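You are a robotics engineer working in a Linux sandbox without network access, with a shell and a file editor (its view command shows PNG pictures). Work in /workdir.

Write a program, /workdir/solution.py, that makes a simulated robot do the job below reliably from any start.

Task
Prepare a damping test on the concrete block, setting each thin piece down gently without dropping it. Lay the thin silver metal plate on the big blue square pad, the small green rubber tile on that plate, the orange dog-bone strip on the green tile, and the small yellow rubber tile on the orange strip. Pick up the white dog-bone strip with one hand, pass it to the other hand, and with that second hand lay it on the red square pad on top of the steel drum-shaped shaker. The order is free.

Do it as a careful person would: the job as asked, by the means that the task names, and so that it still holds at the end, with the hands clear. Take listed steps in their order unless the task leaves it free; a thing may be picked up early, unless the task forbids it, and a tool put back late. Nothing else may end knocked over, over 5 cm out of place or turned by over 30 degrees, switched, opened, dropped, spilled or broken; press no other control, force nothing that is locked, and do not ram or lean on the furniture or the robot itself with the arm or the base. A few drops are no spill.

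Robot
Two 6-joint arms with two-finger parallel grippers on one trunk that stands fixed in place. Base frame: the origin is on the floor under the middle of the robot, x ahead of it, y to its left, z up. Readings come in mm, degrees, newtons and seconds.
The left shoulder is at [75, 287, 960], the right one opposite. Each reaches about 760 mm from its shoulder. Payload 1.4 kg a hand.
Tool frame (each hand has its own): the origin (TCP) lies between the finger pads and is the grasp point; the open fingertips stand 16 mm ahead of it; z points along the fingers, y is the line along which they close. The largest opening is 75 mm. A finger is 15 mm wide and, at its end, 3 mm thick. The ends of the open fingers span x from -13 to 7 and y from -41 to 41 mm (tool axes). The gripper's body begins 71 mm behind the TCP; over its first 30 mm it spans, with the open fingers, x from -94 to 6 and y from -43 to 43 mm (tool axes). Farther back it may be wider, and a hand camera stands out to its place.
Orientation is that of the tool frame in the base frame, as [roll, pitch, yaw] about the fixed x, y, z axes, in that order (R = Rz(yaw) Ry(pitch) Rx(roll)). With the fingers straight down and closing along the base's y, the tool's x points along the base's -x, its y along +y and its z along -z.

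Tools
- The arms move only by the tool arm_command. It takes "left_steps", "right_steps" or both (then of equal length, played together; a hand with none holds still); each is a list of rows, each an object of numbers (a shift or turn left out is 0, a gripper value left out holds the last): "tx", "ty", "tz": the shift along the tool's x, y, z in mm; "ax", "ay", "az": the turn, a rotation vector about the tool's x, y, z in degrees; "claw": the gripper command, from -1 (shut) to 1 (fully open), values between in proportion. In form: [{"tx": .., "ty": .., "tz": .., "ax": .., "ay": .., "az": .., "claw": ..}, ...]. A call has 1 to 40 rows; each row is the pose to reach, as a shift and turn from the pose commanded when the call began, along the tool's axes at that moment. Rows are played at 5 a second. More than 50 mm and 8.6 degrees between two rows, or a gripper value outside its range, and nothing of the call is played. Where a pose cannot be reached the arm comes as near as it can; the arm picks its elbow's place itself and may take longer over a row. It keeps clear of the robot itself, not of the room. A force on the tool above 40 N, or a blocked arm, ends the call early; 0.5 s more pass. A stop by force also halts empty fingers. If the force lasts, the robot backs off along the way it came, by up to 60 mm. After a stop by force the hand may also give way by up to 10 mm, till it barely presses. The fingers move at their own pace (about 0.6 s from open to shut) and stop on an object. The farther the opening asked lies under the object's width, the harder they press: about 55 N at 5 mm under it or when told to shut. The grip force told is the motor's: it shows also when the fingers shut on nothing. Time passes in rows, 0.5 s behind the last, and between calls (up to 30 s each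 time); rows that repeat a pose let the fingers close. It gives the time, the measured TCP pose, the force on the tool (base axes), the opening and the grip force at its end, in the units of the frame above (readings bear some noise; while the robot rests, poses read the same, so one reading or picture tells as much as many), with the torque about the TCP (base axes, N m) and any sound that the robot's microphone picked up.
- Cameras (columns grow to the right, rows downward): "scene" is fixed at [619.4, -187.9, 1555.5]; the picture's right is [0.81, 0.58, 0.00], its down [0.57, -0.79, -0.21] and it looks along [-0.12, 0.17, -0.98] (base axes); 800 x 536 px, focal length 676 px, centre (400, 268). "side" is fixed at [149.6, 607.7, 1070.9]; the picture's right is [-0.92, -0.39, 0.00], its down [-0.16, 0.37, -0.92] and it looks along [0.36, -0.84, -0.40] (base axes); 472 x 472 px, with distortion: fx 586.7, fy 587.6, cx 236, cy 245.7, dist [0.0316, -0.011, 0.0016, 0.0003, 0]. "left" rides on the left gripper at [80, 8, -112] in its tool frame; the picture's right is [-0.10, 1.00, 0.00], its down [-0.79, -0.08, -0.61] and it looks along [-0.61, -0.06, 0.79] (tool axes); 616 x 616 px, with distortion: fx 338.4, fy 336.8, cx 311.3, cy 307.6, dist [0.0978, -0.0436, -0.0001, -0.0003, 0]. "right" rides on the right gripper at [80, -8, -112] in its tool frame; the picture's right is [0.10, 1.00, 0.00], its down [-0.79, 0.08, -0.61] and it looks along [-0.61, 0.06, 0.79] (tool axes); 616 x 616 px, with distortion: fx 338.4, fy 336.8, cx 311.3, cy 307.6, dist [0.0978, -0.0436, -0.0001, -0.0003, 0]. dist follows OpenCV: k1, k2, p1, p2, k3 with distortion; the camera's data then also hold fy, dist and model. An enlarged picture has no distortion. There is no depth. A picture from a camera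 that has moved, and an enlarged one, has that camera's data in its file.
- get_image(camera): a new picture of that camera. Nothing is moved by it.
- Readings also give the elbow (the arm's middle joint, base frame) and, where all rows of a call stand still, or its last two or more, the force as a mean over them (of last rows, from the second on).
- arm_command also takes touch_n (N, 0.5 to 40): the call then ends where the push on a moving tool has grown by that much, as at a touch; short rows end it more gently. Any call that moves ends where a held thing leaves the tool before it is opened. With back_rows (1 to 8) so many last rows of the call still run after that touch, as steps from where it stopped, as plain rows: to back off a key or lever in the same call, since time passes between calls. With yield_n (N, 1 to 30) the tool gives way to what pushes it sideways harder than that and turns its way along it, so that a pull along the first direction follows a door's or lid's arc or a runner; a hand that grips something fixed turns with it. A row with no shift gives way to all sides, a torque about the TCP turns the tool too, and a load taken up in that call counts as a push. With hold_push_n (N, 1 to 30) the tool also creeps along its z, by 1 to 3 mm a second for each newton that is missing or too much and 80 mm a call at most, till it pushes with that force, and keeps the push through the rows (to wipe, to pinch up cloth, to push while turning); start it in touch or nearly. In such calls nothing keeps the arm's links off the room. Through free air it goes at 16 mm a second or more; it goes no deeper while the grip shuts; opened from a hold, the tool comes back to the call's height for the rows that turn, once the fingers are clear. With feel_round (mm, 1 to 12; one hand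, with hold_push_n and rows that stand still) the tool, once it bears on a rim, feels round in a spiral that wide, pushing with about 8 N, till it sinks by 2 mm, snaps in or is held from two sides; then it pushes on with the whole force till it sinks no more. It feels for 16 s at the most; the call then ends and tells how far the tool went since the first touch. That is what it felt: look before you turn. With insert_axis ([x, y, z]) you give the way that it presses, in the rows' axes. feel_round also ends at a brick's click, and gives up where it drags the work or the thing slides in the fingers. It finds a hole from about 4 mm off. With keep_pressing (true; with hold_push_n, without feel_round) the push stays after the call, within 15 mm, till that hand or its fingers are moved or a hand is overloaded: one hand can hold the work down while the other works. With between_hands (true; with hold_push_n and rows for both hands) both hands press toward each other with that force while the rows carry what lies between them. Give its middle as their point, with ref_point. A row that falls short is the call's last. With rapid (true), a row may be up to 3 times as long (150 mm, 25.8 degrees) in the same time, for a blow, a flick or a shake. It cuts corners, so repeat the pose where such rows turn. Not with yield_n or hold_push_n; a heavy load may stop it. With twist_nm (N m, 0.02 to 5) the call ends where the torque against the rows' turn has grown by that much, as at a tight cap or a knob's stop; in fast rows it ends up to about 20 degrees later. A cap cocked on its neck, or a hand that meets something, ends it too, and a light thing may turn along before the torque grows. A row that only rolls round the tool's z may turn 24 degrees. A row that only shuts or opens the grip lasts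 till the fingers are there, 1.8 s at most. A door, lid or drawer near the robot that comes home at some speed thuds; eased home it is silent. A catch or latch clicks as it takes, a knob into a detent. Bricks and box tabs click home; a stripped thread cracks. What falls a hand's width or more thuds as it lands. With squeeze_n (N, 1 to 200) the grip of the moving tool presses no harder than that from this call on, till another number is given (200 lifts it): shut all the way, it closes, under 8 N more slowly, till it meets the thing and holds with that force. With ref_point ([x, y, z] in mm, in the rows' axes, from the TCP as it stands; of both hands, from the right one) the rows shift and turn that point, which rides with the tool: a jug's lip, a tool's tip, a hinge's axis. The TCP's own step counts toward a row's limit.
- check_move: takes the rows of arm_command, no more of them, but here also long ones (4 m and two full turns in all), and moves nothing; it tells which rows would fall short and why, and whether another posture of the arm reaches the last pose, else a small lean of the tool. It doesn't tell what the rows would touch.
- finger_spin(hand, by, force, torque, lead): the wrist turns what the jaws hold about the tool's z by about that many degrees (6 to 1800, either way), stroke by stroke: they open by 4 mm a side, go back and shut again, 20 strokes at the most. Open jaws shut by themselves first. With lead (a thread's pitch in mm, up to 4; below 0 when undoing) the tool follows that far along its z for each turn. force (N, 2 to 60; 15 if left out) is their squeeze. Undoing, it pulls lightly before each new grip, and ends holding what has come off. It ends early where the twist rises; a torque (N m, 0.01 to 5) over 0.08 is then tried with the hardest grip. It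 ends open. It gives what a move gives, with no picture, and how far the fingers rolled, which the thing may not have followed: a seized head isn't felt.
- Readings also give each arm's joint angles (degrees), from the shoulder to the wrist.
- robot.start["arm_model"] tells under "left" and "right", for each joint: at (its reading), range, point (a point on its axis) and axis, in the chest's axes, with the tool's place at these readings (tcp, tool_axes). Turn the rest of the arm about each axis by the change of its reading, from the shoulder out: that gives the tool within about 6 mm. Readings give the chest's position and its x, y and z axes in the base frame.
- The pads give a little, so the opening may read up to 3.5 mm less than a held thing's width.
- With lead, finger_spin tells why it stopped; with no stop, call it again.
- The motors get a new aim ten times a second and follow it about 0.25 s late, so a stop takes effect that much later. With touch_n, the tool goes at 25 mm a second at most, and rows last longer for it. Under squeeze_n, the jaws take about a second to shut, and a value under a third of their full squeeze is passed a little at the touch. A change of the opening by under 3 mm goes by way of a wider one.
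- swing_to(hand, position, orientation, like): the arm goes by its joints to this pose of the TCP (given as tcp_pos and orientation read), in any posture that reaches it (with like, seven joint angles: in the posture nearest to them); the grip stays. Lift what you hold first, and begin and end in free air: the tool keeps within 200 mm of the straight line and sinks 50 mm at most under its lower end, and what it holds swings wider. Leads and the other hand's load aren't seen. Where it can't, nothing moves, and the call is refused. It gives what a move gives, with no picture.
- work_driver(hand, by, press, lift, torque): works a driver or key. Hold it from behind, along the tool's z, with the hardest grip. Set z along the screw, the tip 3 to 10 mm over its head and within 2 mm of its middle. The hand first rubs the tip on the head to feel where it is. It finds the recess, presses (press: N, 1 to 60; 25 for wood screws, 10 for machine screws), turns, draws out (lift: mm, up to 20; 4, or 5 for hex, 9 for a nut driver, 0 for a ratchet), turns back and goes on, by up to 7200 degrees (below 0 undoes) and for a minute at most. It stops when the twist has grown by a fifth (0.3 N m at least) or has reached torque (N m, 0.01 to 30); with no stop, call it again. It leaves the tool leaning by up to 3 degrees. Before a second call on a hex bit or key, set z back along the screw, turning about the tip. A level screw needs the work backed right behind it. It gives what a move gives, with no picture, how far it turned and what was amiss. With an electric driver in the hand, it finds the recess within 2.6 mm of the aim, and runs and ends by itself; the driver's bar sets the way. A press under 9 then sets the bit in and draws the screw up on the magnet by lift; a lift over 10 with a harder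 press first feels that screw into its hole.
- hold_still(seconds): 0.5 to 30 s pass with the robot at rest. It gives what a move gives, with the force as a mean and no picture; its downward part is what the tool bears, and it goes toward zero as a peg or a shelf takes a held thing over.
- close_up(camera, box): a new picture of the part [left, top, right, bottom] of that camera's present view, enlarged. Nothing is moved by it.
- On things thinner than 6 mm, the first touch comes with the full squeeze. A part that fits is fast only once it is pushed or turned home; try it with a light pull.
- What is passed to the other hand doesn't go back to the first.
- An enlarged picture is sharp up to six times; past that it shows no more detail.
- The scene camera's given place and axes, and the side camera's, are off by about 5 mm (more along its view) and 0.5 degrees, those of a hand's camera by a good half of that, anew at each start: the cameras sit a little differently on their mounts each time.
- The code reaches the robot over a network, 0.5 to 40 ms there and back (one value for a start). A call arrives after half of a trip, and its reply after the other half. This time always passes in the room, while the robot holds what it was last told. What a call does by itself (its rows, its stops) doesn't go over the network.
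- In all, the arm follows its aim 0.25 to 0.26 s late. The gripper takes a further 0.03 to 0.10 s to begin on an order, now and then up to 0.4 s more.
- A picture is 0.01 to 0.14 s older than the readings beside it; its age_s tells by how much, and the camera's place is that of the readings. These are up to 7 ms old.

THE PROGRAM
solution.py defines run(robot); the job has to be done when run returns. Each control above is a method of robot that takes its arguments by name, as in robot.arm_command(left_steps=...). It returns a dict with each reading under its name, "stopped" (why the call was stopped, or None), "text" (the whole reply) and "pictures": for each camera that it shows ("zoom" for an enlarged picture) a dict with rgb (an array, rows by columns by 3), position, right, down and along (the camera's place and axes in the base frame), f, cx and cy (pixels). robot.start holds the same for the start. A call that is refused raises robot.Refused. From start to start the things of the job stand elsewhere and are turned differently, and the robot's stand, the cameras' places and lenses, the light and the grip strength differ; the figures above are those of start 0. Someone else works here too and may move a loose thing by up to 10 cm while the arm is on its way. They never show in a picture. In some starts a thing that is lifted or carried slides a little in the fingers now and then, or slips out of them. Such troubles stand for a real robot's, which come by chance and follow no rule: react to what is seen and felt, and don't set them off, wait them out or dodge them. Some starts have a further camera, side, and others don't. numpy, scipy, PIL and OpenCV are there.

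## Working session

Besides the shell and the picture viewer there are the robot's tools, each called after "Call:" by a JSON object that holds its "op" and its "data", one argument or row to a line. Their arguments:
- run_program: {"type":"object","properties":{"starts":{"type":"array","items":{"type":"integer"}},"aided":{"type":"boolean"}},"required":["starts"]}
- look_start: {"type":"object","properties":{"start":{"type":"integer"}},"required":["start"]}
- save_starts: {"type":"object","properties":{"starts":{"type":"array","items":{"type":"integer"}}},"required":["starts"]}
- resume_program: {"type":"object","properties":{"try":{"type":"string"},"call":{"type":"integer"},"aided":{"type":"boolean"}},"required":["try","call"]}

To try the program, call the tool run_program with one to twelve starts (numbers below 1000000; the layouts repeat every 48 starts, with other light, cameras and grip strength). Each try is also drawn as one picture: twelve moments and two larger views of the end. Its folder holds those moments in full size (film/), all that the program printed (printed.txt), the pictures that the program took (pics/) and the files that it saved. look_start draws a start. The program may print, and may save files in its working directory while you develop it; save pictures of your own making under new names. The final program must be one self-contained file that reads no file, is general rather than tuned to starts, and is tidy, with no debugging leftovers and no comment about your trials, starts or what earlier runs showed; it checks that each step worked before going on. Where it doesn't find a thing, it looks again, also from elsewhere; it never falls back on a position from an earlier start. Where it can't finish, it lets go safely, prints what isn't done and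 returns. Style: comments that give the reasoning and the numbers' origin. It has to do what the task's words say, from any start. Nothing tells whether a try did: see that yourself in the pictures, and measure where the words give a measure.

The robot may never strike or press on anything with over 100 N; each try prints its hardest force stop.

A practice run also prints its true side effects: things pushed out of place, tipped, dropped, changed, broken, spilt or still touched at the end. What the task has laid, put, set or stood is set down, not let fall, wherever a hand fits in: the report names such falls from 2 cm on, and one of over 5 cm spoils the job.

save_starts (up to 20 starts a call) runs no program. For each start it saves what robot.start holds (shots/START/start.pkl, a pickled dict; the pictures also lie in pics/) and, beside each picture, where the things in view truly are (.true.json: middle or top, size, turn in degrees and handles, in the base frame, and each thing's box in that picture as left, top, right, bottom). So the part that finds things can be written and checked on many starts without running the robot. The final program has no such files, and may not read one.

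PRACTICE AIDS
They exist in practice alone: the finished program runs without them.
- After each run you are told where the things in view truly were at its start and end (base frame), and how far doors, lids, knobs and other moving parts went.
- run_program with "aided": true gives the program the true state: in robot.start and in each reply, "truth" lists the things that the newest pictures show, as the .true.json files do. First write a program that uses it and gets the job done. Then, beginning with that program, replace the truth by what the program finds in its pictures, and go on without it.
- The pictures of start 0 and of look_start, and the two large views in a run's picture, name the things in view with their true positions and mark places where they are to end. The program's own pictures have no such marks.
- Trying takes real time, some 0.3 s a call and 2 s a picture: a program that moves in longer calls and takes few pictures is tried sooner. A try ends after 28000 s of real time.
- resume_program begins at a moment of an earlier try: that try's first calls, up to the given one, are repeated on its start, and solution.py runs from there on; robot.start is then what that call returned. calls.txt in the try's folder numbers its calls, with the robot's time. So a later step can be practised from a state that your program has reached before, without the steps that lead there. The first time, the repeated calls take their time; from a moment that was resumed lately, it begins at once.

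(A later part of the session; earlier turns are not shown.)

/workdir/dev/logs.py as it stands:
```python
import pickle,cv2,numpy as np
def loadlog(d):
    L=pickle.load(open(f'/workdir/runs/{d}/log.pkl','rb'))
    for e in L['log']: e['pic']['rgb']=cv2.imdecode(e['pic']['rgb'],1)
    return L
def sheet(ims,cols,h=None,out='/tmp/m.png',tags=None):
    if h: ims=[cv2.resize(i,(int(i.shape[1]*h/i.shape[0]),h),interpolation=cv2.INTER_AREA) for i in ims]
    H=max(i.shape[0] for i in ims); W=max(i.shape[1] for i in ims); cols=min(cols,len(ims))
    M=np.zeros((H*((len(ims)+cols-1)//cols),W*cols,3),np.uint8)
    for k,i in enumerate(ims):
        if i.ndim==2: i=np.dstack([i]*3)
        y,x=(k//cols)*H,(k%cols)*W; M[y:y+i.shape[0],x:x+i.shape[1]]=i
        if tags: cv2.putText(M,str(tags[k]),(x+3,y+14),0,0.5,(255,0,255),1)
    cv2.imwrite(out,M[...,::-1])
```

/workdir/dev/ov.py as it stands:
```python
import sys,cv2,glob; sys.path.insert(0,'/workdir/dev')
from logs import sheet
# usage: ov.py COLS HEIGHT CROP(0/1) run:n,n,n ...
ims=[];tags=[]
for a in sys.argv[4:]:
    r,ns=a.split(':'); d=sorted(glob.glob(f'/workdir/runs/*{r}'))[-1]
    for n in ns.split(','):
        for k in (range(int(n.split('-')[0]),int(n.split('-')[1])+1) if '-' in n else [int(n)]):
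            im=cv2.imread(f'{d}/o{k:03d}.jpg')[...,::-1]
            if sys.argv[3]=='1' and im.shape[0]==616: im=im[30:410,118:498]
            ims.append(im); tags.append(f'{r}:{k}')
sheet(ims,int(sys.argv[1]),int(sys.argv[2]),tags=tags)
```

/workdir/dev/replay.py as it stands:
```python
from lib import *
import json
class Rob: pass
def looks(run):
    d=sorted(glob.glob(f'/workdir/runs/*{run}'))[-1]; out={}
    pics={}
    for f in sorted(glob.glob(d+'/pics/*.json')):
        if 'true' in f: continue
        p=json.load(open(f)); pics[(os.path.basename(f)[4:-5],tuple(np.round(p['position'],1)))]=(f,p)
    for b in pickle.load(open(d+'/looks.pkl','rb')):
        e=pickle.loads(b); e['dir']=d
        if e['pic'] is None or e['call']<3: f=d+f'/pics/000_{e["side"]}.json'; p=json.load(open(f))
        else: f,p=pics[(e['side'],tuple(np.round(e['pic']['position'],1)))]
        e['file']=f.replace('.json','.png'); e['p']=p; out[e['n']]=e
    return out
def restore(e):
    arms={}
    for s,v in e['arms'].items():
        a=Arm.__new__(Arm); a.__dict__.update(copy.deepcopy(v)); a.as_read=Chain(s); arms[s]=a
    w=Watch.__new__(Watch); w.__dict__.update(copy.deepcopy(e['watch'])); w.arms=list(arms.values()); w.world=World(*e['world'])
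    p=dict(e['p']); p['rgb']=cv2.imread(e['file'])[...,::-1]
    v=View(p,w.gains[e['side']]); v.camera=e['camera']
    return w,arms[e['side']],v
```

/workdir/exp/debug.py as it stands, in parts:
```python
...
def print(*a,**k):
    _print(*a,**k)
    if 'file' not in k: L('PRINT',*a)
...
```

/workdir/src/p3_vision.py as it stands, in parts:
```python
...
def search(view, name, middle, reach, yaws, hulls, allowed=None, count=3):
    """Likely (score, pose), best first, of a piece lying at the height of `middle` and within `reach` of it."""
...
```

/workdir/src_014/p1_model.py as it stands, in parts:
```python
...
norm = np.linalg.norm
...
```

```bash
cd /workdir && awk '/== hand_over/{f=1} f' runs/016_start43/trace.txt | cut -c1-250 | head -48; grep -h "fits(" runs/01[3-6]*/trace.txt | grep -v "fits([0-9]*, 0)" | wc -l;  grep "fits(" runs/01[3-6]*/trace.txt | grep -v "fits([0-9]*, 0)" | sed 's/tip.*dhold/dhold/' | cut -c1-220
```

```text
[ 14  40.0] == hand_over white left
[ 14  40.0]   handover (np.float64(0.7), array([430.,  90., 625.]), -105, 180, -48, np.float64(70.0))
[ 14  40.0]   path least7 0.6s kind1 ends7,50
[ 15  47.9]   move l len504 miss[-0.8  1.8 -1.4][ 0.3  0.1 -0.1] F[ 1.  -0.5 -0.5] w6.8
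[ 16  47.9] look7S l bl0.9/0.6 gr1.0/0.7 ye0.9/1.0 pl1.0/0.8 bo0.9/0.3 *wh0.9/0.5 tip[428.8  95.  625.9] d[-1.3 -0.9 -0.1  0.1 -0.2  0.2] dhold[ 0.   0.   0.2  0.4 -0.3  0.1] off[-193.4  217.5 -281.2] lev[0.5 0.1] 0.7s
[ 16  47.9]   path least36 0.0s kind0 ends99,41
[ 17  53.9]   move r len529 miss[ 1.  -0.7  2.3][ 0.1 -0.3 -0.5] F[ 1.   0.3 -0.1] w43.5
[ 18  53.9] look8S r bl1.0/0.7 gr0.9/0.5 ye0.8/1.0 wh0.6/0.5 tip[403.3  -5.  640.8] d[ 4.  -0.4 -7.   0.8  0.1 -0.6] 0.8s
[ 19  57.3]   move r len34 miss[ 2.1 -0.4  1.2][ 0.2 -0.1 -0.2] F[-0.7  0.6 -1.5] w43.5
[ 20  57.3] look9  r bl0.9/0.6 gr1.0/0.5 ye0.8/1.0 wh0.9/0.5 tip[413.6  23.7 631. ] d[ 1.3 -0.6 -1.3  0.1  0.2  0.2] 0.3s
[ 21  59.4]   move r len5 miss[ 0.9  0.  -0.6][-0.2 -0.1 -0.2] F[ 0.1  0.1 -1. ] w43.5
[ 22  61.6]   move r len18 miss[-0.4 -0.3 -0.4][ 0.   0.1 -0.1] F[-0.1  1.  -0.4] w43.5
[ 23  61.6] look10  r bl1.0/0.6 gr1.0/0.5 ye0.8/1.0 wh0.9/0.7 tip[415.7  43.7 622.6] d[ 0.5  0.5  0.  -0.2  0.1 -0. ] 0.4s
[ 24  63.8]   move r len3 miss[-0.8 -1.3  0.6][-0.   0.1  0.3] F[0.3 0.5 1.4] w43.5
[ 25  65.5]   move r len2 miss[-0.6 -1.1  0. ][ 0.1 -0.  -0.2] F[ 0.8  0.  -1. ] w43.5
[ 26  66.7]   grip r 0 -> 22.8 54.8N moved[-0.2  0.2 -0. ]
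[ 27  67.8]   grip l 24.0 -> 23.6 0.1N moved[ 0.7 -0.1  0.1]
[ 28  70.2]   move l len45 miss[-1.8  0.3 -1.1][ 0.3 -0.1 -0.2] F[0.9 0.5 0.1] w23.6
[ 28  70.2]   path least33 0.0s kind0 ends33,99
[ 29  77.0]   move l len502 miss[ 1.3 -0.1 -3.4][-0.1  0.2  0. ] F[1.5 0.8 0. ] w23.6
[ 30  77.0] look11S r bl1.0/0.6 gr0.9/0.5 ye0.8/1.0 *wh0.9/0.8 tip[415.4  40.6 623.1] d[-0.3 -0.3 -0.1  0.   0.   0. ] dhold[ 1.1 -0.1  0.3  0.3  0.   0.1] off[-193.4  213.2 -282.1] lev[-0.   1.4] 0.6s
[ 30  77.0] == lay white right
[ 30  77.0]   path least24 1.2s kind2 ends24,30
[ 31  84.8]   move r len550 miss[-2.7 -0.1 -4.3][ 0.1  0.7 -0.1] F[ 0.7 -0.1 -1.2] w22.8
[ 32  84.8] look12S r re1.0/0.8 *wh0.5/1.0 tip[ 574.2 -128.5  931.9] d[-3.   5.4  3.9 -0.6 -0.4  0.2] dhold[ 0.1 -0.2 -0.4 -0.1 -0.   0.2] fits(6, 1) off[ 0.8  7.9 26.1] lev[ 0.3 -0.3] 1.0s
[ 33  87.9]   move r len20 miss[ 0.8  0.  -0.2][-0.1  0.2  0.1] F[ 1.8  1.1 -1.1] w22.8
[ 34  87.9] look13  r re0.9/0.6 *wh0.6/0.8 tip[ 573.6 -135.4  912. ] d[-0.2  0.   0.   0.   0.  -0.1] dhold[-0.  0.  0. -0.  0. -0.] fits(6, 1) off[ 0.3 -0.4  6.2] lev[0.3 0.1] 0.8s
[ 35  90.5]   move r len2 miss[-0.4 -0.3 -1.1][ 0.1  0.3 -0.1] F[-1.3 -1.  -0.1] w22.8
[ 36  92.3]   move r len4 miss[ 0.9 -0.9 -0.1][ 0.2  0.2 -0. ] F[-0.6 -0.2  1.2] w22.8
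[ 37  93.2]   touch r borne True calls2 miss[ 2.1 -0.7 -0.3] F[-0.6  0.9  1.7]
[ 38  94.0]   relax r by[ 0.2 -0.3  0.4] lag[ 0.2 -0.4 -0.1 -1.4 -0.6  0.8]
[ 39  94.0] look14  r re0.9/0.4 *wh1.0/0.2 tip[ 574.5 -135.3  905.5] d[-0.2  0.7 -0.2 -0.  -0.  -0. ] dhold[ 1.3  0.   6.2  0.2  6.4 -0.1] fits(6, 1) off[-0.1 -0.6  6.3] lev[-6.6  0.1] 0.7s
[ 40  97.5]   move r len26 miss[1.4 1.1 1.9][-0.1 -0.7  0.2] F[1.5 0.2 0.2] w22.6
[ 41  97.5] look15  r re1.0/0.8 *wh0.7/0.7 tip[ 575.5 -134.9  912.9] d[-0.2 -1.   0.3  0.1 -0.   0. ] dhold[ 0.4  0.1 -0.1  0.  -0.1 -0.1] fits(6, 4) off[ 1.  -0.3  8.8] lev[-0.6 -0.1] 0.8s
[ 42 100.1]   move r len3 miss[1.5 0.3 3.9][ 0.1 -0.6  0.1] F[-1.7 -0.9  0.2] w22.6
[ 43 101.8]   move r len4 miss[1.2 0.4 3.6][ 0.  -0.8  0.2] F[-0.2  0.1 -0.9] w22.6
[ 44 103.6]   move r len4 miss[1.4 0.3 3.6][ 0.  -0.6  0.2] F[-3.7 -1.3  0.1] w22.6
[ 45 105.5]   move r len9 miss[3.5 1.4 6.8][-0.1 -1.4  0.3] F[-1.4 -0.5  2.8] w22.6
[ 47 107.4]   touch r borne True calls3 miss[6.4 1.9 5.6] F[-1.  -0.2  2.9]
[ 48 108.2]   relax r by[0.1 0.9 0.6] lag[ 0.2  0.7 -0.3  2.   0.   0.6]
[ 49 108.2] look16  r re1.0/0.8 *wh0.8/0.7 tip[ 580.5 -130.5  910.2] d[-0.4  1.6  0.4 -0.2 -0.  -0.1] dhold[ 0.3  0.2 14.1  0.4 13.2 -0.3] fits(6, 1) off[ 5.1  4.  21.5] lev[-15.3  -0.1] 0.9s
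[ 50 113.2]   move r len62 miss[ 8.6  4.1 11.7][-0.4 -2.7  0.6] F[-3.4 -1.2  0.2] w22.6
[ 51 113.2] look17  r re0.7/0.8 *wh0.8/0.6 tip[ 581.  -130.5  927.6] d[-0.6  1.   0.3 -0.  -0.2  0. ] dhold[ 0.6 -0.3 -0.2 -0.2 -0.5  0.3] off[ 7.7  4.6 28.3] lev[-2.4 -1. ] 0.3s
[ 52 115.5]   move r len16 miss[ 9.6  3.8 13.4][-0.4 -2.9  0.6] F[0.4 0.  2.3] w22.6
[ 53 117.4]   move r len16 miss[10.   3.4 13.2][-0.4 -3.1  0.5] F[-1.4  0.1  0.6] w22.6
[ 54 119.4]   move r len16 miss[10.4  3.4 12.4][-0.4 -3.3  0.5] F[-1.8 -0.5 -1.4] w22.6
[ 55 122.1]   move r len20 miss[10.4  4.1 16.1][-0.5 -3.5  0.5] F[-3.2 -0.9  4.4] w22.6
[ 59 125.9]   touch r borne True calls5 miss[14.4  4.4 13.5] F[1.3 0.7 5.7]
43
runs/014_start18/trace.txt:[ 29  75.8] look11S r bl0.9/0.5 gr1.0/1.0 ye0.8/1.0 or1.0/0.6 *wh0.9/0.8 dhold[1.2 0.1 4.5 0.1 3.4 0.1] fits(6, 1) off[-164.   230.9 -279.4] lev[-1.1  0.2] 2.3s
runs/014_start20/trace.txt:[ 29  70.4] look11S r bl0.9/0.5 gr1.0/1.0 ye0.9/1.0 or0.9/0.9 *wh0.7/0.8 dhold[ 1.1 -0.1  0.5 -0.1 -0.2  0.2] fits(6, 1) off[-261.5   62.5 -279.7] lev[-1.  -0.7] 2.4s
runs/014_start21/trace.txt:[ 26  66.8] look11S r gr1.0/0.9 ye0.7/0.9 or0.8/0.7 *wh0.9/0.8 dhold[ 1.6 -0.1  3.1 -0.6  3.   0.2] fits(6, 1) off[-187.6  225.3 -281. ] lev[-0.9 -1.1] 2.4s
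runs/014_start27/trace.txt:[ 28  70.0] look11S r bl1.0/0.5 gr1.0/1.0 ye0.8/0.9 or0.9/0.5 *wh0.9/0.8 dhold[-1.1  0.   4.9 -0.1 -3.3  0.1] fits(6, 5) off[-186.6  210.3 -282.8] lev[ 1.2 -0.5] 2.5s
runs/015_start31/trace.txt:[ 32  72.9] look12S r re1.0/0.8 *wh0.6/0.8 dhold[-0.3  0.   1.5  0.1 -1.5  0. ] fits(6, 1) off[-0.4  6.6 22.4] lev[ 1.  -0.4] 1.6s
runs/015_start31/trace.txt:[ 34  76.4] look13  r re0.9/0.8 *wh0.6/0.7 dhold[-0.3  0.   1.   0.1 -1.   0. ] fits(6, 3) off[-1.5  1.6  6. ] lev[0.8 0.4] 1.4s
runs/015_start31/trace.txt:[ 40  84.7] look14  r re0.9/0.8 *wh0.6/0.5 dhold[ 0.  -0.  -0.7 -0.   0.7 -0. ] fits(6, 1) off[1.2 1.7 3.1] lev[0.  0.4] 1.0s
runs/015_start31/trace.txt:[ 99 178.1] look31  r bl0.9/0.7 gr1.0/1.0 ye1.0/0.4 or0.8/0.8 bo0.9/0.2 *pl0.7/0.9 dhold[-0.9 -0.   0.2  0.  -1.3 -0.1] fits(6, 1) off[2.  1.  1.1] lev[1.1 0.1] 1.3s
runs/015_start31/trace.txt:[139 260.9] look46  l bl0.9/0.8 ye0.8/1.0 pl0.9/0.2 gr1.0/0.4 *or0.8/0.5 dhold[-0.3  0.1  0.1  0.1  0.1  0.2] fits(6, 5) off[-0.4 -0.8  7.5] lev[-0.1  0.1] 1.5s
runs/015_start31/trace.txt:[144 267.6] look47  l bl0.9/0.8 ye0.8/1.0 pl0.9/0.2 gr1.0/0.4 *or0.8/0.5 dhold[-0.1  0.1  0.1  0.2  0.3  0.1] fits(6, 2) off[ 0.  -1.   1.8] lev[-0.2  0.3] 1.4s
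runs/015_start33/trace.txt:[ 16  42.1] look6  l or1.0/0.3 bo1.0/0.2 *wh0.7/0.8 dhold[-1.2  0.6  0.8  0.1 -0.2 -0.7] fits(6, 1) off[  30.2  267.3 -330.3] lev[0.9 0.1] 1.6s
runs/015_start34/trace.txt:[104 197.9] look35  l bl0.8/0.2 ye0.7/1.0 pl0.8/0.4 gr0.9/0.6 bo1.0/0.3 *or0.6/0.5 dhold[-2.1 -0.   2.4  0.   1.5  0.2] fits(6, 2) off[240.4 124.  -18.9] lev[ -1.6 -14.7] 1.8s
runs/015_start34/trace.txt:[106 209.6] look36S l bl0.9/0.8 ye1.0/1.0 pl0.9/0.4 gr1.0/0.6 bo1.0/0.4 *or0.7/0.4 dhold[ 0.3 -0.   0.1  0.1  0.1  0. ] fits(6, 5) off[ 0.5  7.7 26.4] lev[0.5 0.2] 1.4s
runs/015_start34/trace.txt:[108 213.1] look37  l bl0.9/0.7 ye1.0/1.0 pl0.9/0.3 gr1.0/0.5 bo0.9/0.4 *or0.7/0.4 dhold[-0.  -0.   0.2  0.1 -0.2 -0. ] fits(6, 1) off[1.1 1.3 6.5] lev[0.2 0.2] 1.2s
runs/015_start34/trace.txt:[116 223.8] look38  l bl1.0/0.7 ye1.0/1.0 pl0.9/0.3 gr1.0/0.5 bo0.9/0.4 *or0.7/0.5 dhold[ 0.2 -0.   0.   0.2  0.2 -0. ] fits(6, 3) off[ 5.1 -3.6  4.6] lev[-1.5  0.4] 1.5s
runs/015_start35/trace.txt:[ 31  78.3] look11S r bl0.8/0.9 gr1.0/0.3 ye0.8/0.9 or1.0/0.2 bo0.4/0.1 *wh0.9/0.8 dhold[ 2.   0.   5.5 -0.5  3.7  0.1] fits(6, 1) off[-195.3  167.8 -281.4] lev[-1.4 -0.5] 1.6s
runs/016_start34/trace.txt:[ 85 161.7] look29  l bl0.5/0.2 ye0.8/0.9 wh1.0/0.9 pl0.8/0.2 gr1.0/0.3 bo0.9/0.2 *or0.7/0.4 dhold[-2.8 -0.   2.   0.5  0.8  0.2] fits(6, 1) off[251.3 121.9 -15.1] lev[ -0.8 -15.2] 0.9s
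runs/016_start34/trace.txt:[ 87 170.4] look30S l bl0.9/0.8 ye1.0/1.0 wh0.9/1.0 pl0.9/0.3 gr1.0/0.7 bo0.9/0.4 *or0.8/0.4 dhold[ 1.   0.2 -0.2  0.7 -0.9 -0.2] fits(6, 1) off[-3.   9.5 27.7] lev[1.2 1. ] 1.2s
runs/016_start38/trace.txt:[128 229.0] look44  r bl0.8/0.2 gr0.8/0.6 or1.0/0.7 *ye0.8/0.9 dhold[ 0.  -0.6  0.9  0.6 -0.3 -0.1] fits(6, 1) off[ 57.9 -48.2   8.6] lev[0.5 0.3] 0.7s
runs/016_start38/trace.txt:[130 232.2] look45S r bl1.0/0.5 pl0.4/0.2 gr0.8/0.8 or1.0/1.0 bo0.8/0.2 *ye0.8/0.9 dhold[ 0.3 -3.1  2.3 -7.5  0.3 -0.7] fits(6, 4) off[17.1 25.6 32.1] lev[-0.3 -7.3] 1.0s
runs/016_start38/trace.txt:[132 235.6] look46  r bl0.9/0.5 pl0.5/0.2 gr0.7/0.5 or0.1/0.4 bo0.9/0.1 *ye0.9/0.9 dhold[-0.3 -1.6 -3.3  8.7  1.4  0.1] fits(6, 1) off[2.7 0.5 3. ] lev[-1.   8.4] 0.7s
runs/016_start38/trace.txt:[134 239.0] look47S r bl0.9/0.4 gr0.9/0.8 or1.0/1.0 bo1.0/0.2 *ye0.9/0.8 dhold[ -0.1   0.2   5.7 -17.5  -1.3  -0.9] fits(6, 2) off[ 2.4 -0.9 48.1] lev[-0.  -8.8] 1.9s
runs/016_start38/trace.txt:[136 243.7] look48S r bl0.9/0.5 gr0.9/0.7 or0.9/0.8 bo1.0/0.2 *ye0.9/0.9 dhold[-0.2  1.6 -5.2 15.7  0.1 -0.1] fits(6, 2) off[-6.  31.  23.1] lev[-0.2 16. ] 1.8s
runs/016_start39/trace.txt:[107 197.9] look35  l bo0.5/0.2 *or0.7/0.4 dhold[ 0.6  0.3 -0.2  0.4  0.4  0.4] fits(6, 3) off[113.2 242.4 -10.1] lev[ -0.4 -15.4] 0.9s
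runs/016_start40/trace.txt:[ 31  67.5] look11S r bl1.0/1.0 gr1.0/1.0 ye1.0/1.0 or0.9/0.7 bo0.7/0.1 *wh0.8/0.7 dhold[-1.1  1.3 -0.3  0.3  0.2 -1.1] fits(6, 4) off[-267.4   -5.7 -282. ] lev[-0.5 -0.9] 1.7s
runs/016_start40/trace.txt:[ 33  76.4] look12S r re0.8/0.7 *wh0.7/0.7 dhold[ 0.2  0.2 -0.3  0.3 -0.1 -0.1] fits(6, 1) off[-5.9 10.7 25.1] lev[ 0.3 -0.6] 1.2s
runs/016_start40/trace.txt:[ 35  79.7] look13  r re0.9/0.6 *wh0.7/0.6 dhold[-0.7  0.4 -0.2  0.3 -0.3 -0.3] fits(6, 1) off[ 1.7 -0.4  0.2] lev[0.5 0.4] 0.9s
runs/016_start41/trace.txt:[ 15  34.8] look6  l gr1.0/0.7 ye0.7/0.5 or0.8/0.8 bo0.8/0.1 *wh0.7/0.8 dhold[ 0.5  0.1  0.3 -0.   0.5  0.2] fits(6, 5) off[ -74.1  268.6 -330. ] lev[-0.6  0.5] 1.2s
runs/016_start41/trace.txt:[ 17  43.1] look7S l bl0.9/0.7 gr1.0/0.7 ye0.8/1.0 or1.0/0.2 pl0.7/1.0 bo1.0/0.2 *wh0.7/0.8 dhold[-0.   0.1  0.6 -0.1 -0.1  0.1] fits(6, 1) off[-192.   175.5 -282.5] lev[-0.7 -0. ] 1.7s
runs/016_start43/trace.txt:[ 32  84.8] look12S r re1.0/0.8 *wh0.5/1.0 dhold[ 0.1 -0.2 -0.4 -0.1 -0.   0.2] fits(6, 1) off[ 0.8  7.9 26.1] lev[ 0.3 -0.3] 1.0s
runs/016_start43/trace.txt:[ 34  87.9] look13  r re0.9/0.6 *wh0.6/0.8 dhold[-0.  0.  0. -0.  0. -0.] fits(6, 1) off[ 0.3 -0.4  6.2] lev[0.3 0.1] 0.8s
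runs/016_start43/trace.txt:[ 39  94.0] look14  r re0.9/0.4 *wh1.0/0.2 dhold[ 1.3  0.   6.2  0.2  6.4 -0.1] fits(6, 1) off[-0.1 -0.6  6.3] lev[-6.6  0.1] 0.7s
runs/016_start43/trace.txt:[ 41  97.5] look15  r re1.0/0.8 *wh0.7/0.7 dhold[ 0.4  0.1 -0.1  0.  -0.1 -0.1] fits(6, 4) off[ 1.  -0.3  8.8] lev[-0.6 -0.1] 0.8s
runs/016_start43/trace.txt:[ 49 108.2] look16  r re1.0/0.8 *wh0.8/0.7 dhold[ 0.3  0.2 14.1  0.4 13.2 -0.3] fits(6, 1) off[ 5.1  4.  21.5] lev[-15.3  -0.1] 0.9s
runs/016_start43/trace.txt:[307 579.2] look104  l bo0.9/0.2 *or0.9/0.8 dhold[ 2.6 -1.4  3.1 -0.5 -1.  -1.6] fits(6, 2) off[263.3  72.8  -7.2] lev[ 1.3 -0.6] 1.0s
runs/016_start43/trace.txt:[332 630.1] look114  l bl1.0/0.7 wh0.8/1.0 pl0.7/0.3 gr0.9/0.7 or0.9/0.6 bo0.9/0.3 *ye0.6/1.0 dhold[-0.   0.1 -0.4  1.9  0.2 -0. ] fits(6, 2) off[-1.7  2.4  4.8] lev[-0.4  2. ] 0.8s
runs/016_start43/trace.txt:[337 636.3] look115  l bl0.9/0.7 wh0.7/1.0 pl0.8/0.3 gr0.5/0.6 or0.9/0.5 bo0.8/0.3 *ye0.7/0.9 dhold[ 0.   0.1 -0.1  0.1 -0.  -0. ] fits(6, 4) off[-0.8 -0.1  0.9] lev[-0.  -0.5] 1.3s
runs/016_start44/trace.txt:[ 31  69.8] look12S r re1.0/0.6 *wh0.6/0.8 dhold[-0.2  0.  -0.2 -0.2 -0.1 -0. ] fits(6, 1) off[-12.3   1.8  23.5] lev[ 0.9 -0.2] 1.5s
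runs/016_start44/trace.txt:[ 62 115.9] look22  r bl1.0/0.7 gr1.0/1.0 ye0.9/0.3 or0.7/0.9 bo0.9/0.2 *pl0.7/0.9 dhold[-1.1 -0.1 -0.3 -0.3 -0.3  0.1] fits(6, 1) off[0.6 0.4 0.3] lev[ 0.2 -0.2] 0.8s
runs/016_start45/trace.txt:[ 66 123.0] look23  r bl0.9/0.7 gr1.0/0.7 ye1.0/0.7 bo1.0/0.2 *pl0.7/0.9 dhold[0.4 0.  0.1 0.  0.1 0. ] fits(6, 2) off[-0.7  0.   0.5] lev[-0.2  0.1] 0.8s
runs/016_start46/trace.txt:[ 72 133.9] look23  r bl0.6/0.7 gr0.8/0.6 ye1.0/1.0 bo0.6/0.1 *pl0.7/0.8 dhold[  0.1  -0.6   7.6 -28.5  -0.2  -0. ] fits(6, 2) off[3.4 3.4 8.1] lev[  0.3 -28.3] 0.9s
runs/016_start46/trace.txt:[ 74 141.0] look24  r bl1.0/0.8 gr1.0/0.3 ye1.0/1.0 or1.0/0.8 bo0.7/0.2 *pl0.8/1.0 dhold[ 0.1  2.1 -6.9 26.8 -0.1 -0.1] fits(6, 1) off[4.1 5.  8.8] lev[ 0.4 24.2] 1.0s
runs/016_start47/trace.txt:[123 222.2] look44S l bl1.0/0.7 pl0.8/0.3 gr0.8/0.7 or1.0/1.0 bo0.9/0.4 *ye0.8/0.8 dhold[-0.6  0.   0.1 -0.1 -0.2 -0.1] fits(6, 5) off[19.6 21.7 28.6] lev[-0.2 -0.2] 1.8s
```

```bash
cd /workdir && python3 dev/ov.py 4 400 1 016_start43:12-16 016_start46:23,24,25 016_start38:44-47 2>&1 | tail -3; awk '/== lay yellow/{f=1} f' runs/016_start38/trace.txt | cut -c1-250 | head -24;  grep -B3 -A12 "look23" runs/016_start46/trace.txt | cut -c1-250
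```

```text
[128 229.0] == lay yellow right
[128 229.0]   path least7 0.0s kind0 ends7,33
[129 232.2]   move r len101 miss[-0.4  0.1 -0.3][0.1 0.2 0. ] F[0.2 0.6 1.5] w43.8
[130 232.2] look45S r bl1.0/0.5 pl0.4/0.2 gr0.8/0.8 or1.0/1.0 bo0.8/0.2 *ye0.8/0.9 tip[ 384.  -254.6  627.2] d[ 0.   0.2 -0.6  0.  -0.  -0. ] dhold[ 0.3 -3.1  2.3 -7.5  0.3 -0.7] fits(6, 4) off[17.1 25.6 32.1] lev[-0.3 -7.3] 1.0s
[131 235.6]   move r len39 miss[ 1.3  0.1 -0.7][-0.2 -0.3  0.2] F[-0.8 -0.5 -2. ] w43.8
[132 235.6] look46  r bl0.9/0.5 pl0.5/0.2 gr0.7/0.5 or0.1/0.4 bo0.9/0.1 *ye0.9/0.9 tip[ 368.5 -278.8  602.1] d[ 0.3  1.  -0.1 -0.1  0.   0.1] dhold[-0.3 -1.6 -3.3  8.7  1.4  0.1] fits(6, 1) off[2.7 0.5 3. ] lev[-1.   8.4] 0.7s
[132 235.6] TROUBLE the orange piece is gone from its place
[132 235.6] PRINT Setback: the orange piece is gone from its place.
[133 239.0]   move r len40 miss[-0.5  0.2  0. ][-0.   0.2 -0.2] F[0.7 0.7 0.8] w43.8
[134 239.0] look47S r bl0.9/0.4 gr0.9/0.8 or1.0/1.0 bo1.0/0.2 *ye0.9/0.8 tip[ 367.3 -278.9  641.6] d[ 0.3 -0.9  0.1  0.1  0.  -0.1] dhold[ -0.1   0.2   5.7 -17.5  -1.3  -0.9] fits(6, 2) off[ 2.4 -0.9 48.1] lev[-0.  -8.8] 1.9s
[134 239.0] == lay yellow right
[134 239.0]   path least30 0.1s kind1 ends35,30
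[135 243.7]   move r len128 miss[-2.3  0.2 -1.4][0.1 0.4 0.1] F[-0.4 -1.2 -1.4] w43.7
[136 243.7] look48S r bl0.9/0.5 gr0.9/0.7 or0.9/0.8 bo1.0/0.2 *ye0.9/0.9 tip[ 359.6 -251.4  623.1] d[ 0.9  0.5 -0.3 -0.1  0.2  0. ] dhold[-0.2  1.6 -5.2 15.7  0.1 -0.1] fits(6, 2) off[-6.  31.  23.1] lev[-0.2 16. ] 1.8s
[137 250.8]   move r len171 miss[-2.6  0.5 -2.3][ 0.3  0.4 -0.6] F[-0.9  0.2 -1.8] w43.7
[138 250.8] look49  r bl0.8/0.6 pl0.4/0.2 gr0.7/0.7 or0.9/0.7 bo1.0/0.1 *ye0.9/0.9 tip[ 364.1 -276.3  602.8] d[-0.8  0.5  0.5 -0.  -0.1 -0. ] dhold[ 0.1 -0.1  0.2  1.3 -0.1  0.2] off[-1.9  1.1  5. ] lev[-0.5  1.5] 0.5s
[139 253.1]   move r len7 miss[-1.3  0.6 -0.5][-0.2  0.4 -0.1] F[-0.6 -0.3 -1.8] w43.7
[140 254.8]   move r len2 miss[0.8 0.3 0.2][-0.2 -0.1  0.1] F[-0.3  0.8  0.5] w43.7
[141 256.6]   move r len5 miss[1.7 0.7 1.4][-0.1 -0.3  0.5] F[-0.6  0.1  3.8] w43.7
[142 257.5]   touch r borne True calls2 miss[2.6 0.4 1.3] F[-0.8 -0.4  5.9]
[143 258.2]   relax r by[ 0.6 -0.9  0.3] lag[-0.5 -2.7 -0.9  0.1 -1.7 -0.4]
[144 258.2] look50  r bl0.8/0.6 pl0.4/0.2 gr0.9/0.5 or0.9/0.5 bo1.0/0.1 *ye0.7/0.9 tip[ 369.  -277.4  599.2] d[-0.3 -0.  -0.   0.  -0.   0.1] dhold[-0.1  0.1 -0.2  0.5  0.3 -0.1] off[ 2.7 -0.1  1.5] lev[ 0.2 -0.3] 0.6s
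[145 259.9]   grip r 54 -> 53.8 0.0N moved[-0.5 -1.   0.3]
[146 262.6]   move r len40 miss[3.  1.5 1.7][-0.4 -0.3  0.4] F[-0.3  0.7  0.8] w53.8
[ 68 131.3]   move r len6 miss[ 1.1 -1.3 -0.8][ 0.2 -0.1  0.2] F[-4.3 -2.2  7. ] w58.6
[ 70 133.2]   touch r borne True calls3 miss[ 3.4  1.8 -1. ] F[-1.8 -0.2  4.6]
[ 71 133.9]   relax r by[ 1.2 -0.3  1.3] lag[ 0.6 -2.3 -0.9 -2.8  0.3  0.8]
[ 72 133.9] look23  r bl0.6/0.7 gr0.8/0.6 ye1.0/1.0 bo0.6/0.1 *pl0.7/0.8 tip[479.1  68.6 570.7] d[-0.7  2.   0.4 -0.1 -0.1 -0.2] dhold[  0.1  -0.6   7.6 -28.5  -0.2  -0. ] fits(6, 2) off[3.4 3.4 8.1] lev[  0.3 -28.3] 0.9s
[ 73 141.0]   move r len119 miss[5.9 7.4 9.7][-0.2 -1.7 -0.1] F[-0.7  0.   1. ] w58.7
[ 74 141.0] look24  r bl1.0/0.8 gr1.0/0.3 ye1.0/1.0 or1.0/0.8 bo0.7/0.2 *pl0.8/1.0 tip[478.6  69.2 579.7] d[ 0.7 -0.6 -0.3  0.  -0.   0.3] dhold[ 0.1  2.1 -6.9 26.8 -0.1 -0.1] fits(6, 1) off[4.1 5.  8.8] lev[ 0.4 24.2] 1.0s
[ 75 147.2]   move r len100 miss[-1.1 -0.6 -0.9][ 0.3  0.2 -0.2] F[ 1.4  0.8 -3.5] w58.6
[ 76 148.9]   move r len2 miss[0.1 1.  0.1][-0.  -0.   0.1] F[-0.3  0.3  1.1] w58.6
[ 77 150.7]   move r len5 miss[2.1 1.8 1.3][-0.  -0.6  0.2] F[-3.2 -1.2  5.7] w58.6
[ 78 151.6]   touch r borne True calls2 miss[2.8 2.9 1.2] F[-0.5 -0.7  2.5]
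[ 79 152.3]   relax r by[-0.4  0.5  0.6] lag[ 0.4 -1.2 -1.3 -2.   0.3  0.9]
[ 80 152.3] look25  r bl0.9/0.3 gr0.8/0.5 ye0.9/1.0 *pl0.8/1.0 tip[477.1  67.3 570.9] d[-0.5 -0.4  0.2 -0.   0.1 -0.1] dhold[-0.   0.1 -0.   0.4  0.2 -0.1] off[2.5 3.1 1.1] lev[ 0.  -0.7] 0.3s
[ 81 153.8]   grip r 70 -> 69.8 0.0N moved[0.4 0.3 0.3]
[ 82 156.5]   move r len40 miss[2.5 1.7 3.3][-0.1 -0.7 -0. ] F[-1.3 -0.5  1.7] w69.8
[ 83 156.5] look26S r bl0.8/1.0 ye1.0/0.9 or0.8/1.0 pl0.9/1.0 bo0.5/0.2 tip[479.   68.8 615.2] d[-0.8  0.3 -0.4 -0.1 -0.1  0. ] 0.7s
[ 83 156.5] == pick  green left {'heading': 270.0, 'along': 0.0, 'tilt': 15.0, 'lean': 0.0, 'skew': 0.0}
```

View /tmp/m.png

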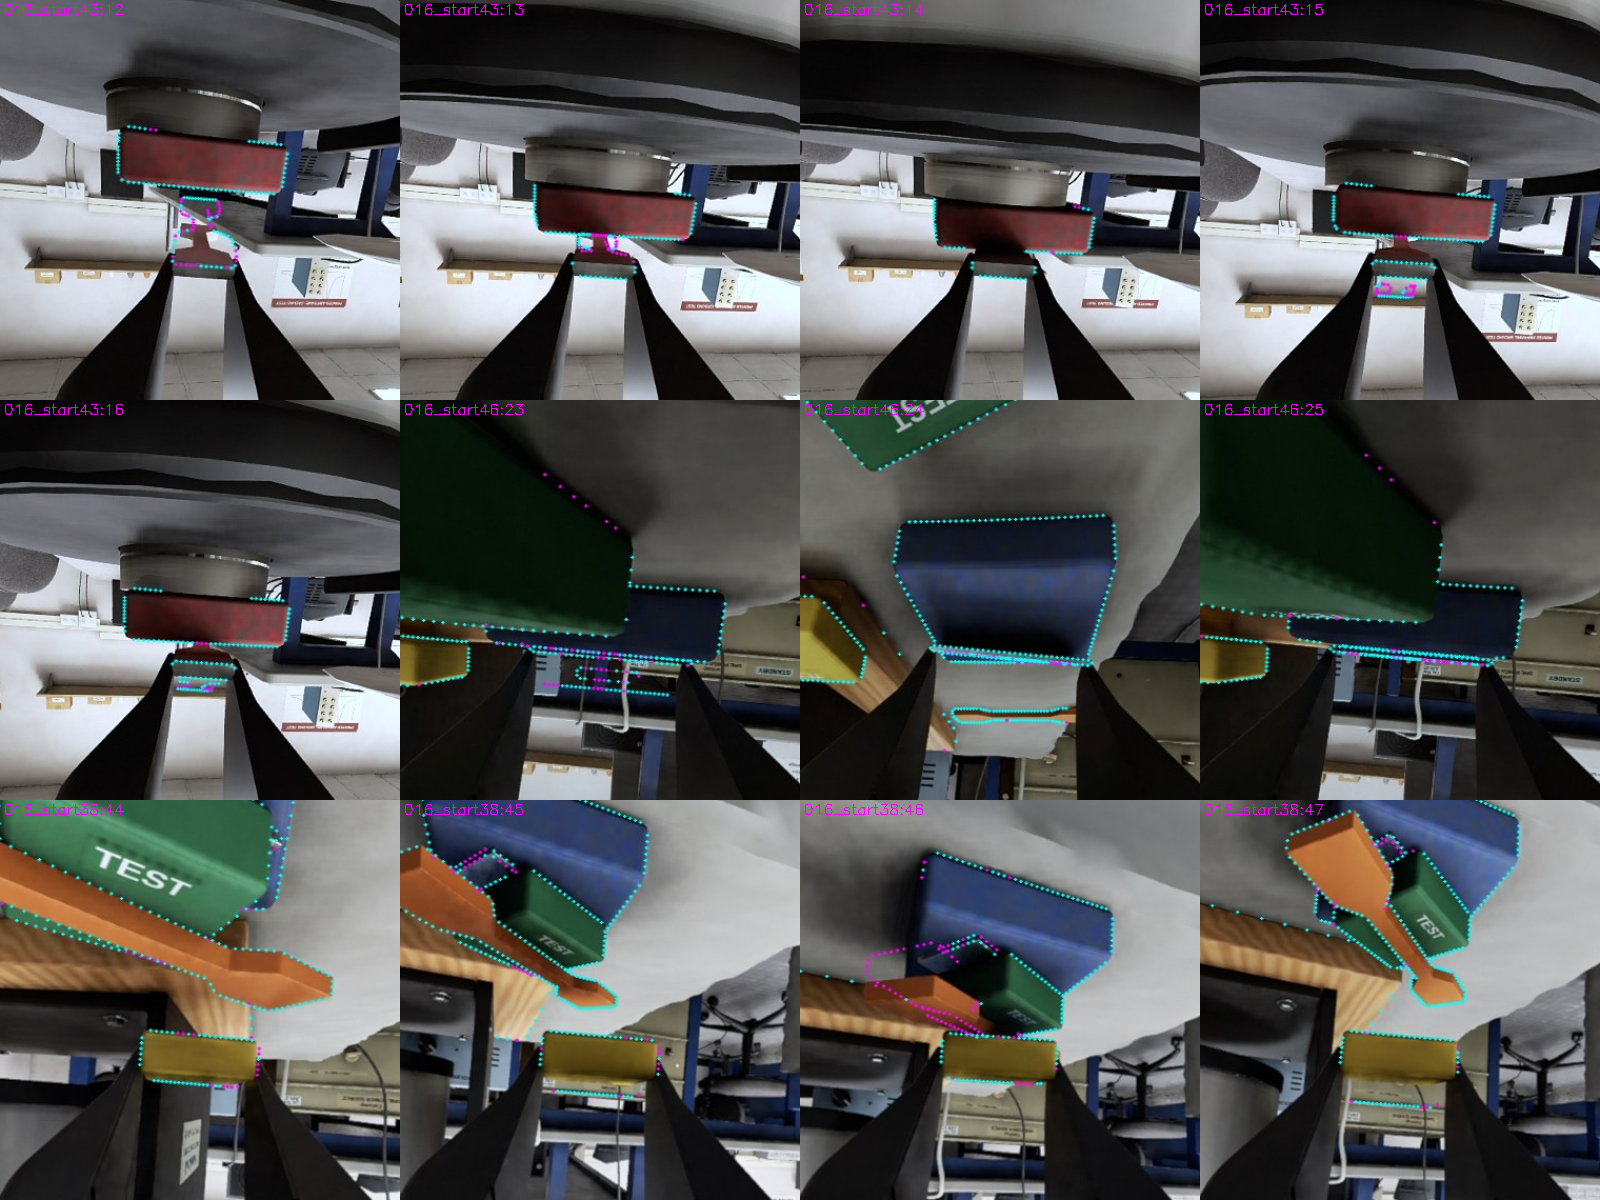

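```bash
cd /workdir && cat > dev/slides.py <<'EOF'
import sys,glob,re
import numpy as np
tot=0
for f in sorted(glob.glob('/workdir/runs/0*_start*/trace.txt')):
    r=f.split('/')[-2]
    if int(r[:3])<int(sys.argv[1]): continue
    k=0
    for l in open(f):
        if re.search(r'grip . 0 ',l): k=0
        if 'slipped' in l: print(r,l[:120].strip())
        m=re.search(r'(look\d+S?).*(\*\S+).*dhold\[([^\]]*)\]( fits\([^)]*\))?',l)
        if m:
            d=np.array(m.group(3).split(),float); k+=1; tot+=1
            if k>1 and (np.linalg.norm(d[:3])>1.8 or np.linalg.norm(d[3:])>3) and not(r=='016_start43'): print(r,k,m.group(1),m.group(2),d,m.group(4))
print(tot)
EOF
python3 dev/slides.py 10; ls runs | wc -l; ls runs/016_start45 | head -20 | tr '\n' ' '; grep -il "slid\|slip" runs/*/printed.txt runs/*/calls.txt 2>/dev/null | head
```

```text
012_start3 2 look7S *wh0.8/0.8 [ 2.  -0.1  0.6  0.4  0.1  0.1] None
013_start0 2 look12S *wh0.9/0.7 [ 2.4  0.2 -0.5  0.1 -0.5  0.1] None
013_start14 2 look7S *wh0.9/0.9 [-1.7 -0.   0.7  0.1  0.1  0. ] None
013_start14 2 look12S *wh0.8/0.7 [ 2.3  0.1  0.1  0.3 -0.5  0.1] None
013_start14 2 look38S *or0.9/0.8 [-3.   0.3  0.1  0.5 -2.   0.1] None
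013_start15 2 look7S *wh0.7/0.7 [-3.5 -0.2  1.7  0.4 -2.5 -0.2] None
013_start15 2 look20S *pl0.8/0.7 [-2.  -0.1 -0.2 -0.1 -0.4  0.4] None
013_start15 2 look36S *or0.6/0.7 [-2.7  0.2 -1.9  0.1 -2.3  0.3] None
013_start2 2 look39S *or1.0/0.8 [ 1.4 -0.2 -1.3 -0.8 -0.5 -0.1] None
013_start5 2 look8S *wh0.6/0.7 [ 2.5  0.5  2.6 -0.5  2.6  0.1] None
013_start5 2 look45S *ye0.8/0.6 [-0.   2.4  0.3  0.4  0.2  0.2] None
013_start6 2 look12S *wh0.8/0.8 [ 2.   0.2 -0.3  0.2 -0.4  0.3] None
013_start8 2 look36S *or0.9/0.6 [ 1.6  0.2 -1.8  1.  -0.8 -0.7] None
014_start24 2 look37S *or0.9/0.4 [ 2.1 -0.  -0.5  0.2 -0.6 -0.3] None
016_start38 2 look45S *ye0.8/0.9 [ 0.3 -3.1  2.3 -7.5  0.3 -0.7]  fits(6, 4)
016_start38 3 look46 *ye0.9/0.9 [-0.3 -1.6 -3.3  8.7  1.4  0.1]  fits(6, 1)
016_start38 4 look47S *ye0.9/0.8 [ -0.1   0.2   5.7 -17.5  -1.3  -0.9]  fits(6, 2)
016_start38 5 look48S *ye0.9/0.9 [-0.2  1.6 -5.2 15.7  0.1 -0.1]  fits(6, 2)
016_start46 3 look13 *wh0.7/0.5 [-0.5 -0.  -2.1  0.1  1.9 -0. ] None
016_start46 4 look23 *pl0.7/0.8 [  0.1  -0.6   7.6 -28.5  -0.2  -0. ]  fits(6, 2)
016_start46 5 look24 *pl0.8/1.0 [ 0.1  2.1 -6.9 26.8 -0.1 -0.1]  fits(6, 1)
1260
67
calls.txt film film.png looks.pkl o000.jpg o001.jpg o002.jpg o003.jpg o004.jpg o005.jpg o006.jpg o007.jpg o008.jpg o009.jpg o010.jpg o011.jpg o012.jpg o013.jpg o014.jpg o015.jpg runs/004_start0/printed.txt
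```

```bash
cd /workdir && grep -i "slid\|slip" runs/004_start0/printed.txt | head -3 | cut -c1-300; ls dev; cat dev/rp.py; cat dev/ed.py
```

```text
[{'name': 'shim', 'centre': [492.0, -228.0, 551.0], 'size': [60.0, 30.0, 2.0], 'yaw': -49.0, 'tilt': 0, 'foot_top_z': [550.0, 552.0]}, {'name': 'impact pad', 'centre': [463.0, -42.0, 560.0], 'size': [70.0, 70.0, 20.0], 'yaw': -89.0, 'tilt': 0, 'foot_top_z': [550.0, 570.0]}, {'name': 'rubber sample',
an.py
colstat.py
conf.py
ed.py
feas.py
feas2.py
feas3.py
geo.py
grips.py
layouts.pkl
lib.py
logs.py
mini.py
mk.py
mont.py
moves.py
ov.py
replay.py
rp.py
slides.py
summ.py
t_bench.py
t_cam.py
t_col.py
t_col2.py
t_col3.py
t_dims.py
t_err.py
t_fing.py
t_fing2.py
t_hand.py
t_load.py
t_mount.py
t_scene.py
t_watch.py
tips.py
touch.py
tr.py
tt.sh
viz.py
vl.py
from replay import *
# usage: rp.py COLS HEIGHT CROP run:n,n,a-b ...
ims=[];tags=[]
for a in sys.argv[4:]:
    r,ns=a.split(':'); E=looks(r)
    for n in ns.split(','):
      for k in (range(int(n.split('-')[0]),int(n.split('-')[1])+1) if '-' in n else [int(n)]):
        if k not in E: continue
        e=E[k]; w,arm,v=restore(e); before=arm.tool(); P0=dict(w.world.pieces); h0=arm.hold if arm.load else None; t0=time.time()
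        items=w.update(v,e['cov'],arm,e['seeking'])
        s=f'{r}:{k}{"S" if e["seeking"] else " "} '+' '.join(f'{i.name[:2]}{i.support:.1f}/{i.seen:.1f}' for i in items if i.seen>.1)+f' d{untwist(inv(before@pose(TIP))@arm.tool()@pose(TIP)).round(1)}'
        for n,M in w.world.pieces.items():
            d=untwist(inv(P0[n])@M) if n in P0 else None
            if d is None or norm(d)>2.5: s+=f' {n[:2]}->{M[:3,3].round(1)}'+('' if d is None else f'{d.round(1)}')
        s+=''.join(f' LOST {n}' for n in P0 if n not in w.world.pieces)
        if h0 is not None: s+=f' dhold{untwist(inv(h0)@arm.hold).round(1)}'
        print(s,'%.1fs'%(time.time()-t0))
        im=draw(v,items,[solid_hull(s,1) for s in w.world.rig]+[h for o in w.arms if o is not arm for h in o.hulls()]+hand_hulls(arm.tool(),arm.opening))
        if sys.argv[3]=='1': im=im[30:410,118:498]
        if sys.argv[3]=='2': im=im[160:360,208:408]
        ims.append(im); tags.append(f'{r}:{k}')
sheet(ims,int(sys.argv[1]),int(sys.argv[2]),tags=tags)
def sub(f,a,b,n=1):
    s=open(f).read(); assert s.count(a)>=1,(f,a)
    if n==1: assert s.count(a)==1,(f,a,s.count(a))
    open(f,'w').write(s.replace(a,b))
def between(f,a,b,new):
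    s=open(f).read(); i=s.index(a); j=s.index(b,i) if b else len(s)
    open(f,'w').write(s[:i]+new+s[j:])
M,V,A,W,J,P=['/workdir/src/'+x for x in('p1_model.py','p3_vision.py','p5_arm.py','p6_watch.py','p7_job.py','p2_plan.py')]
D='/workdir/exp/debug.py'
```

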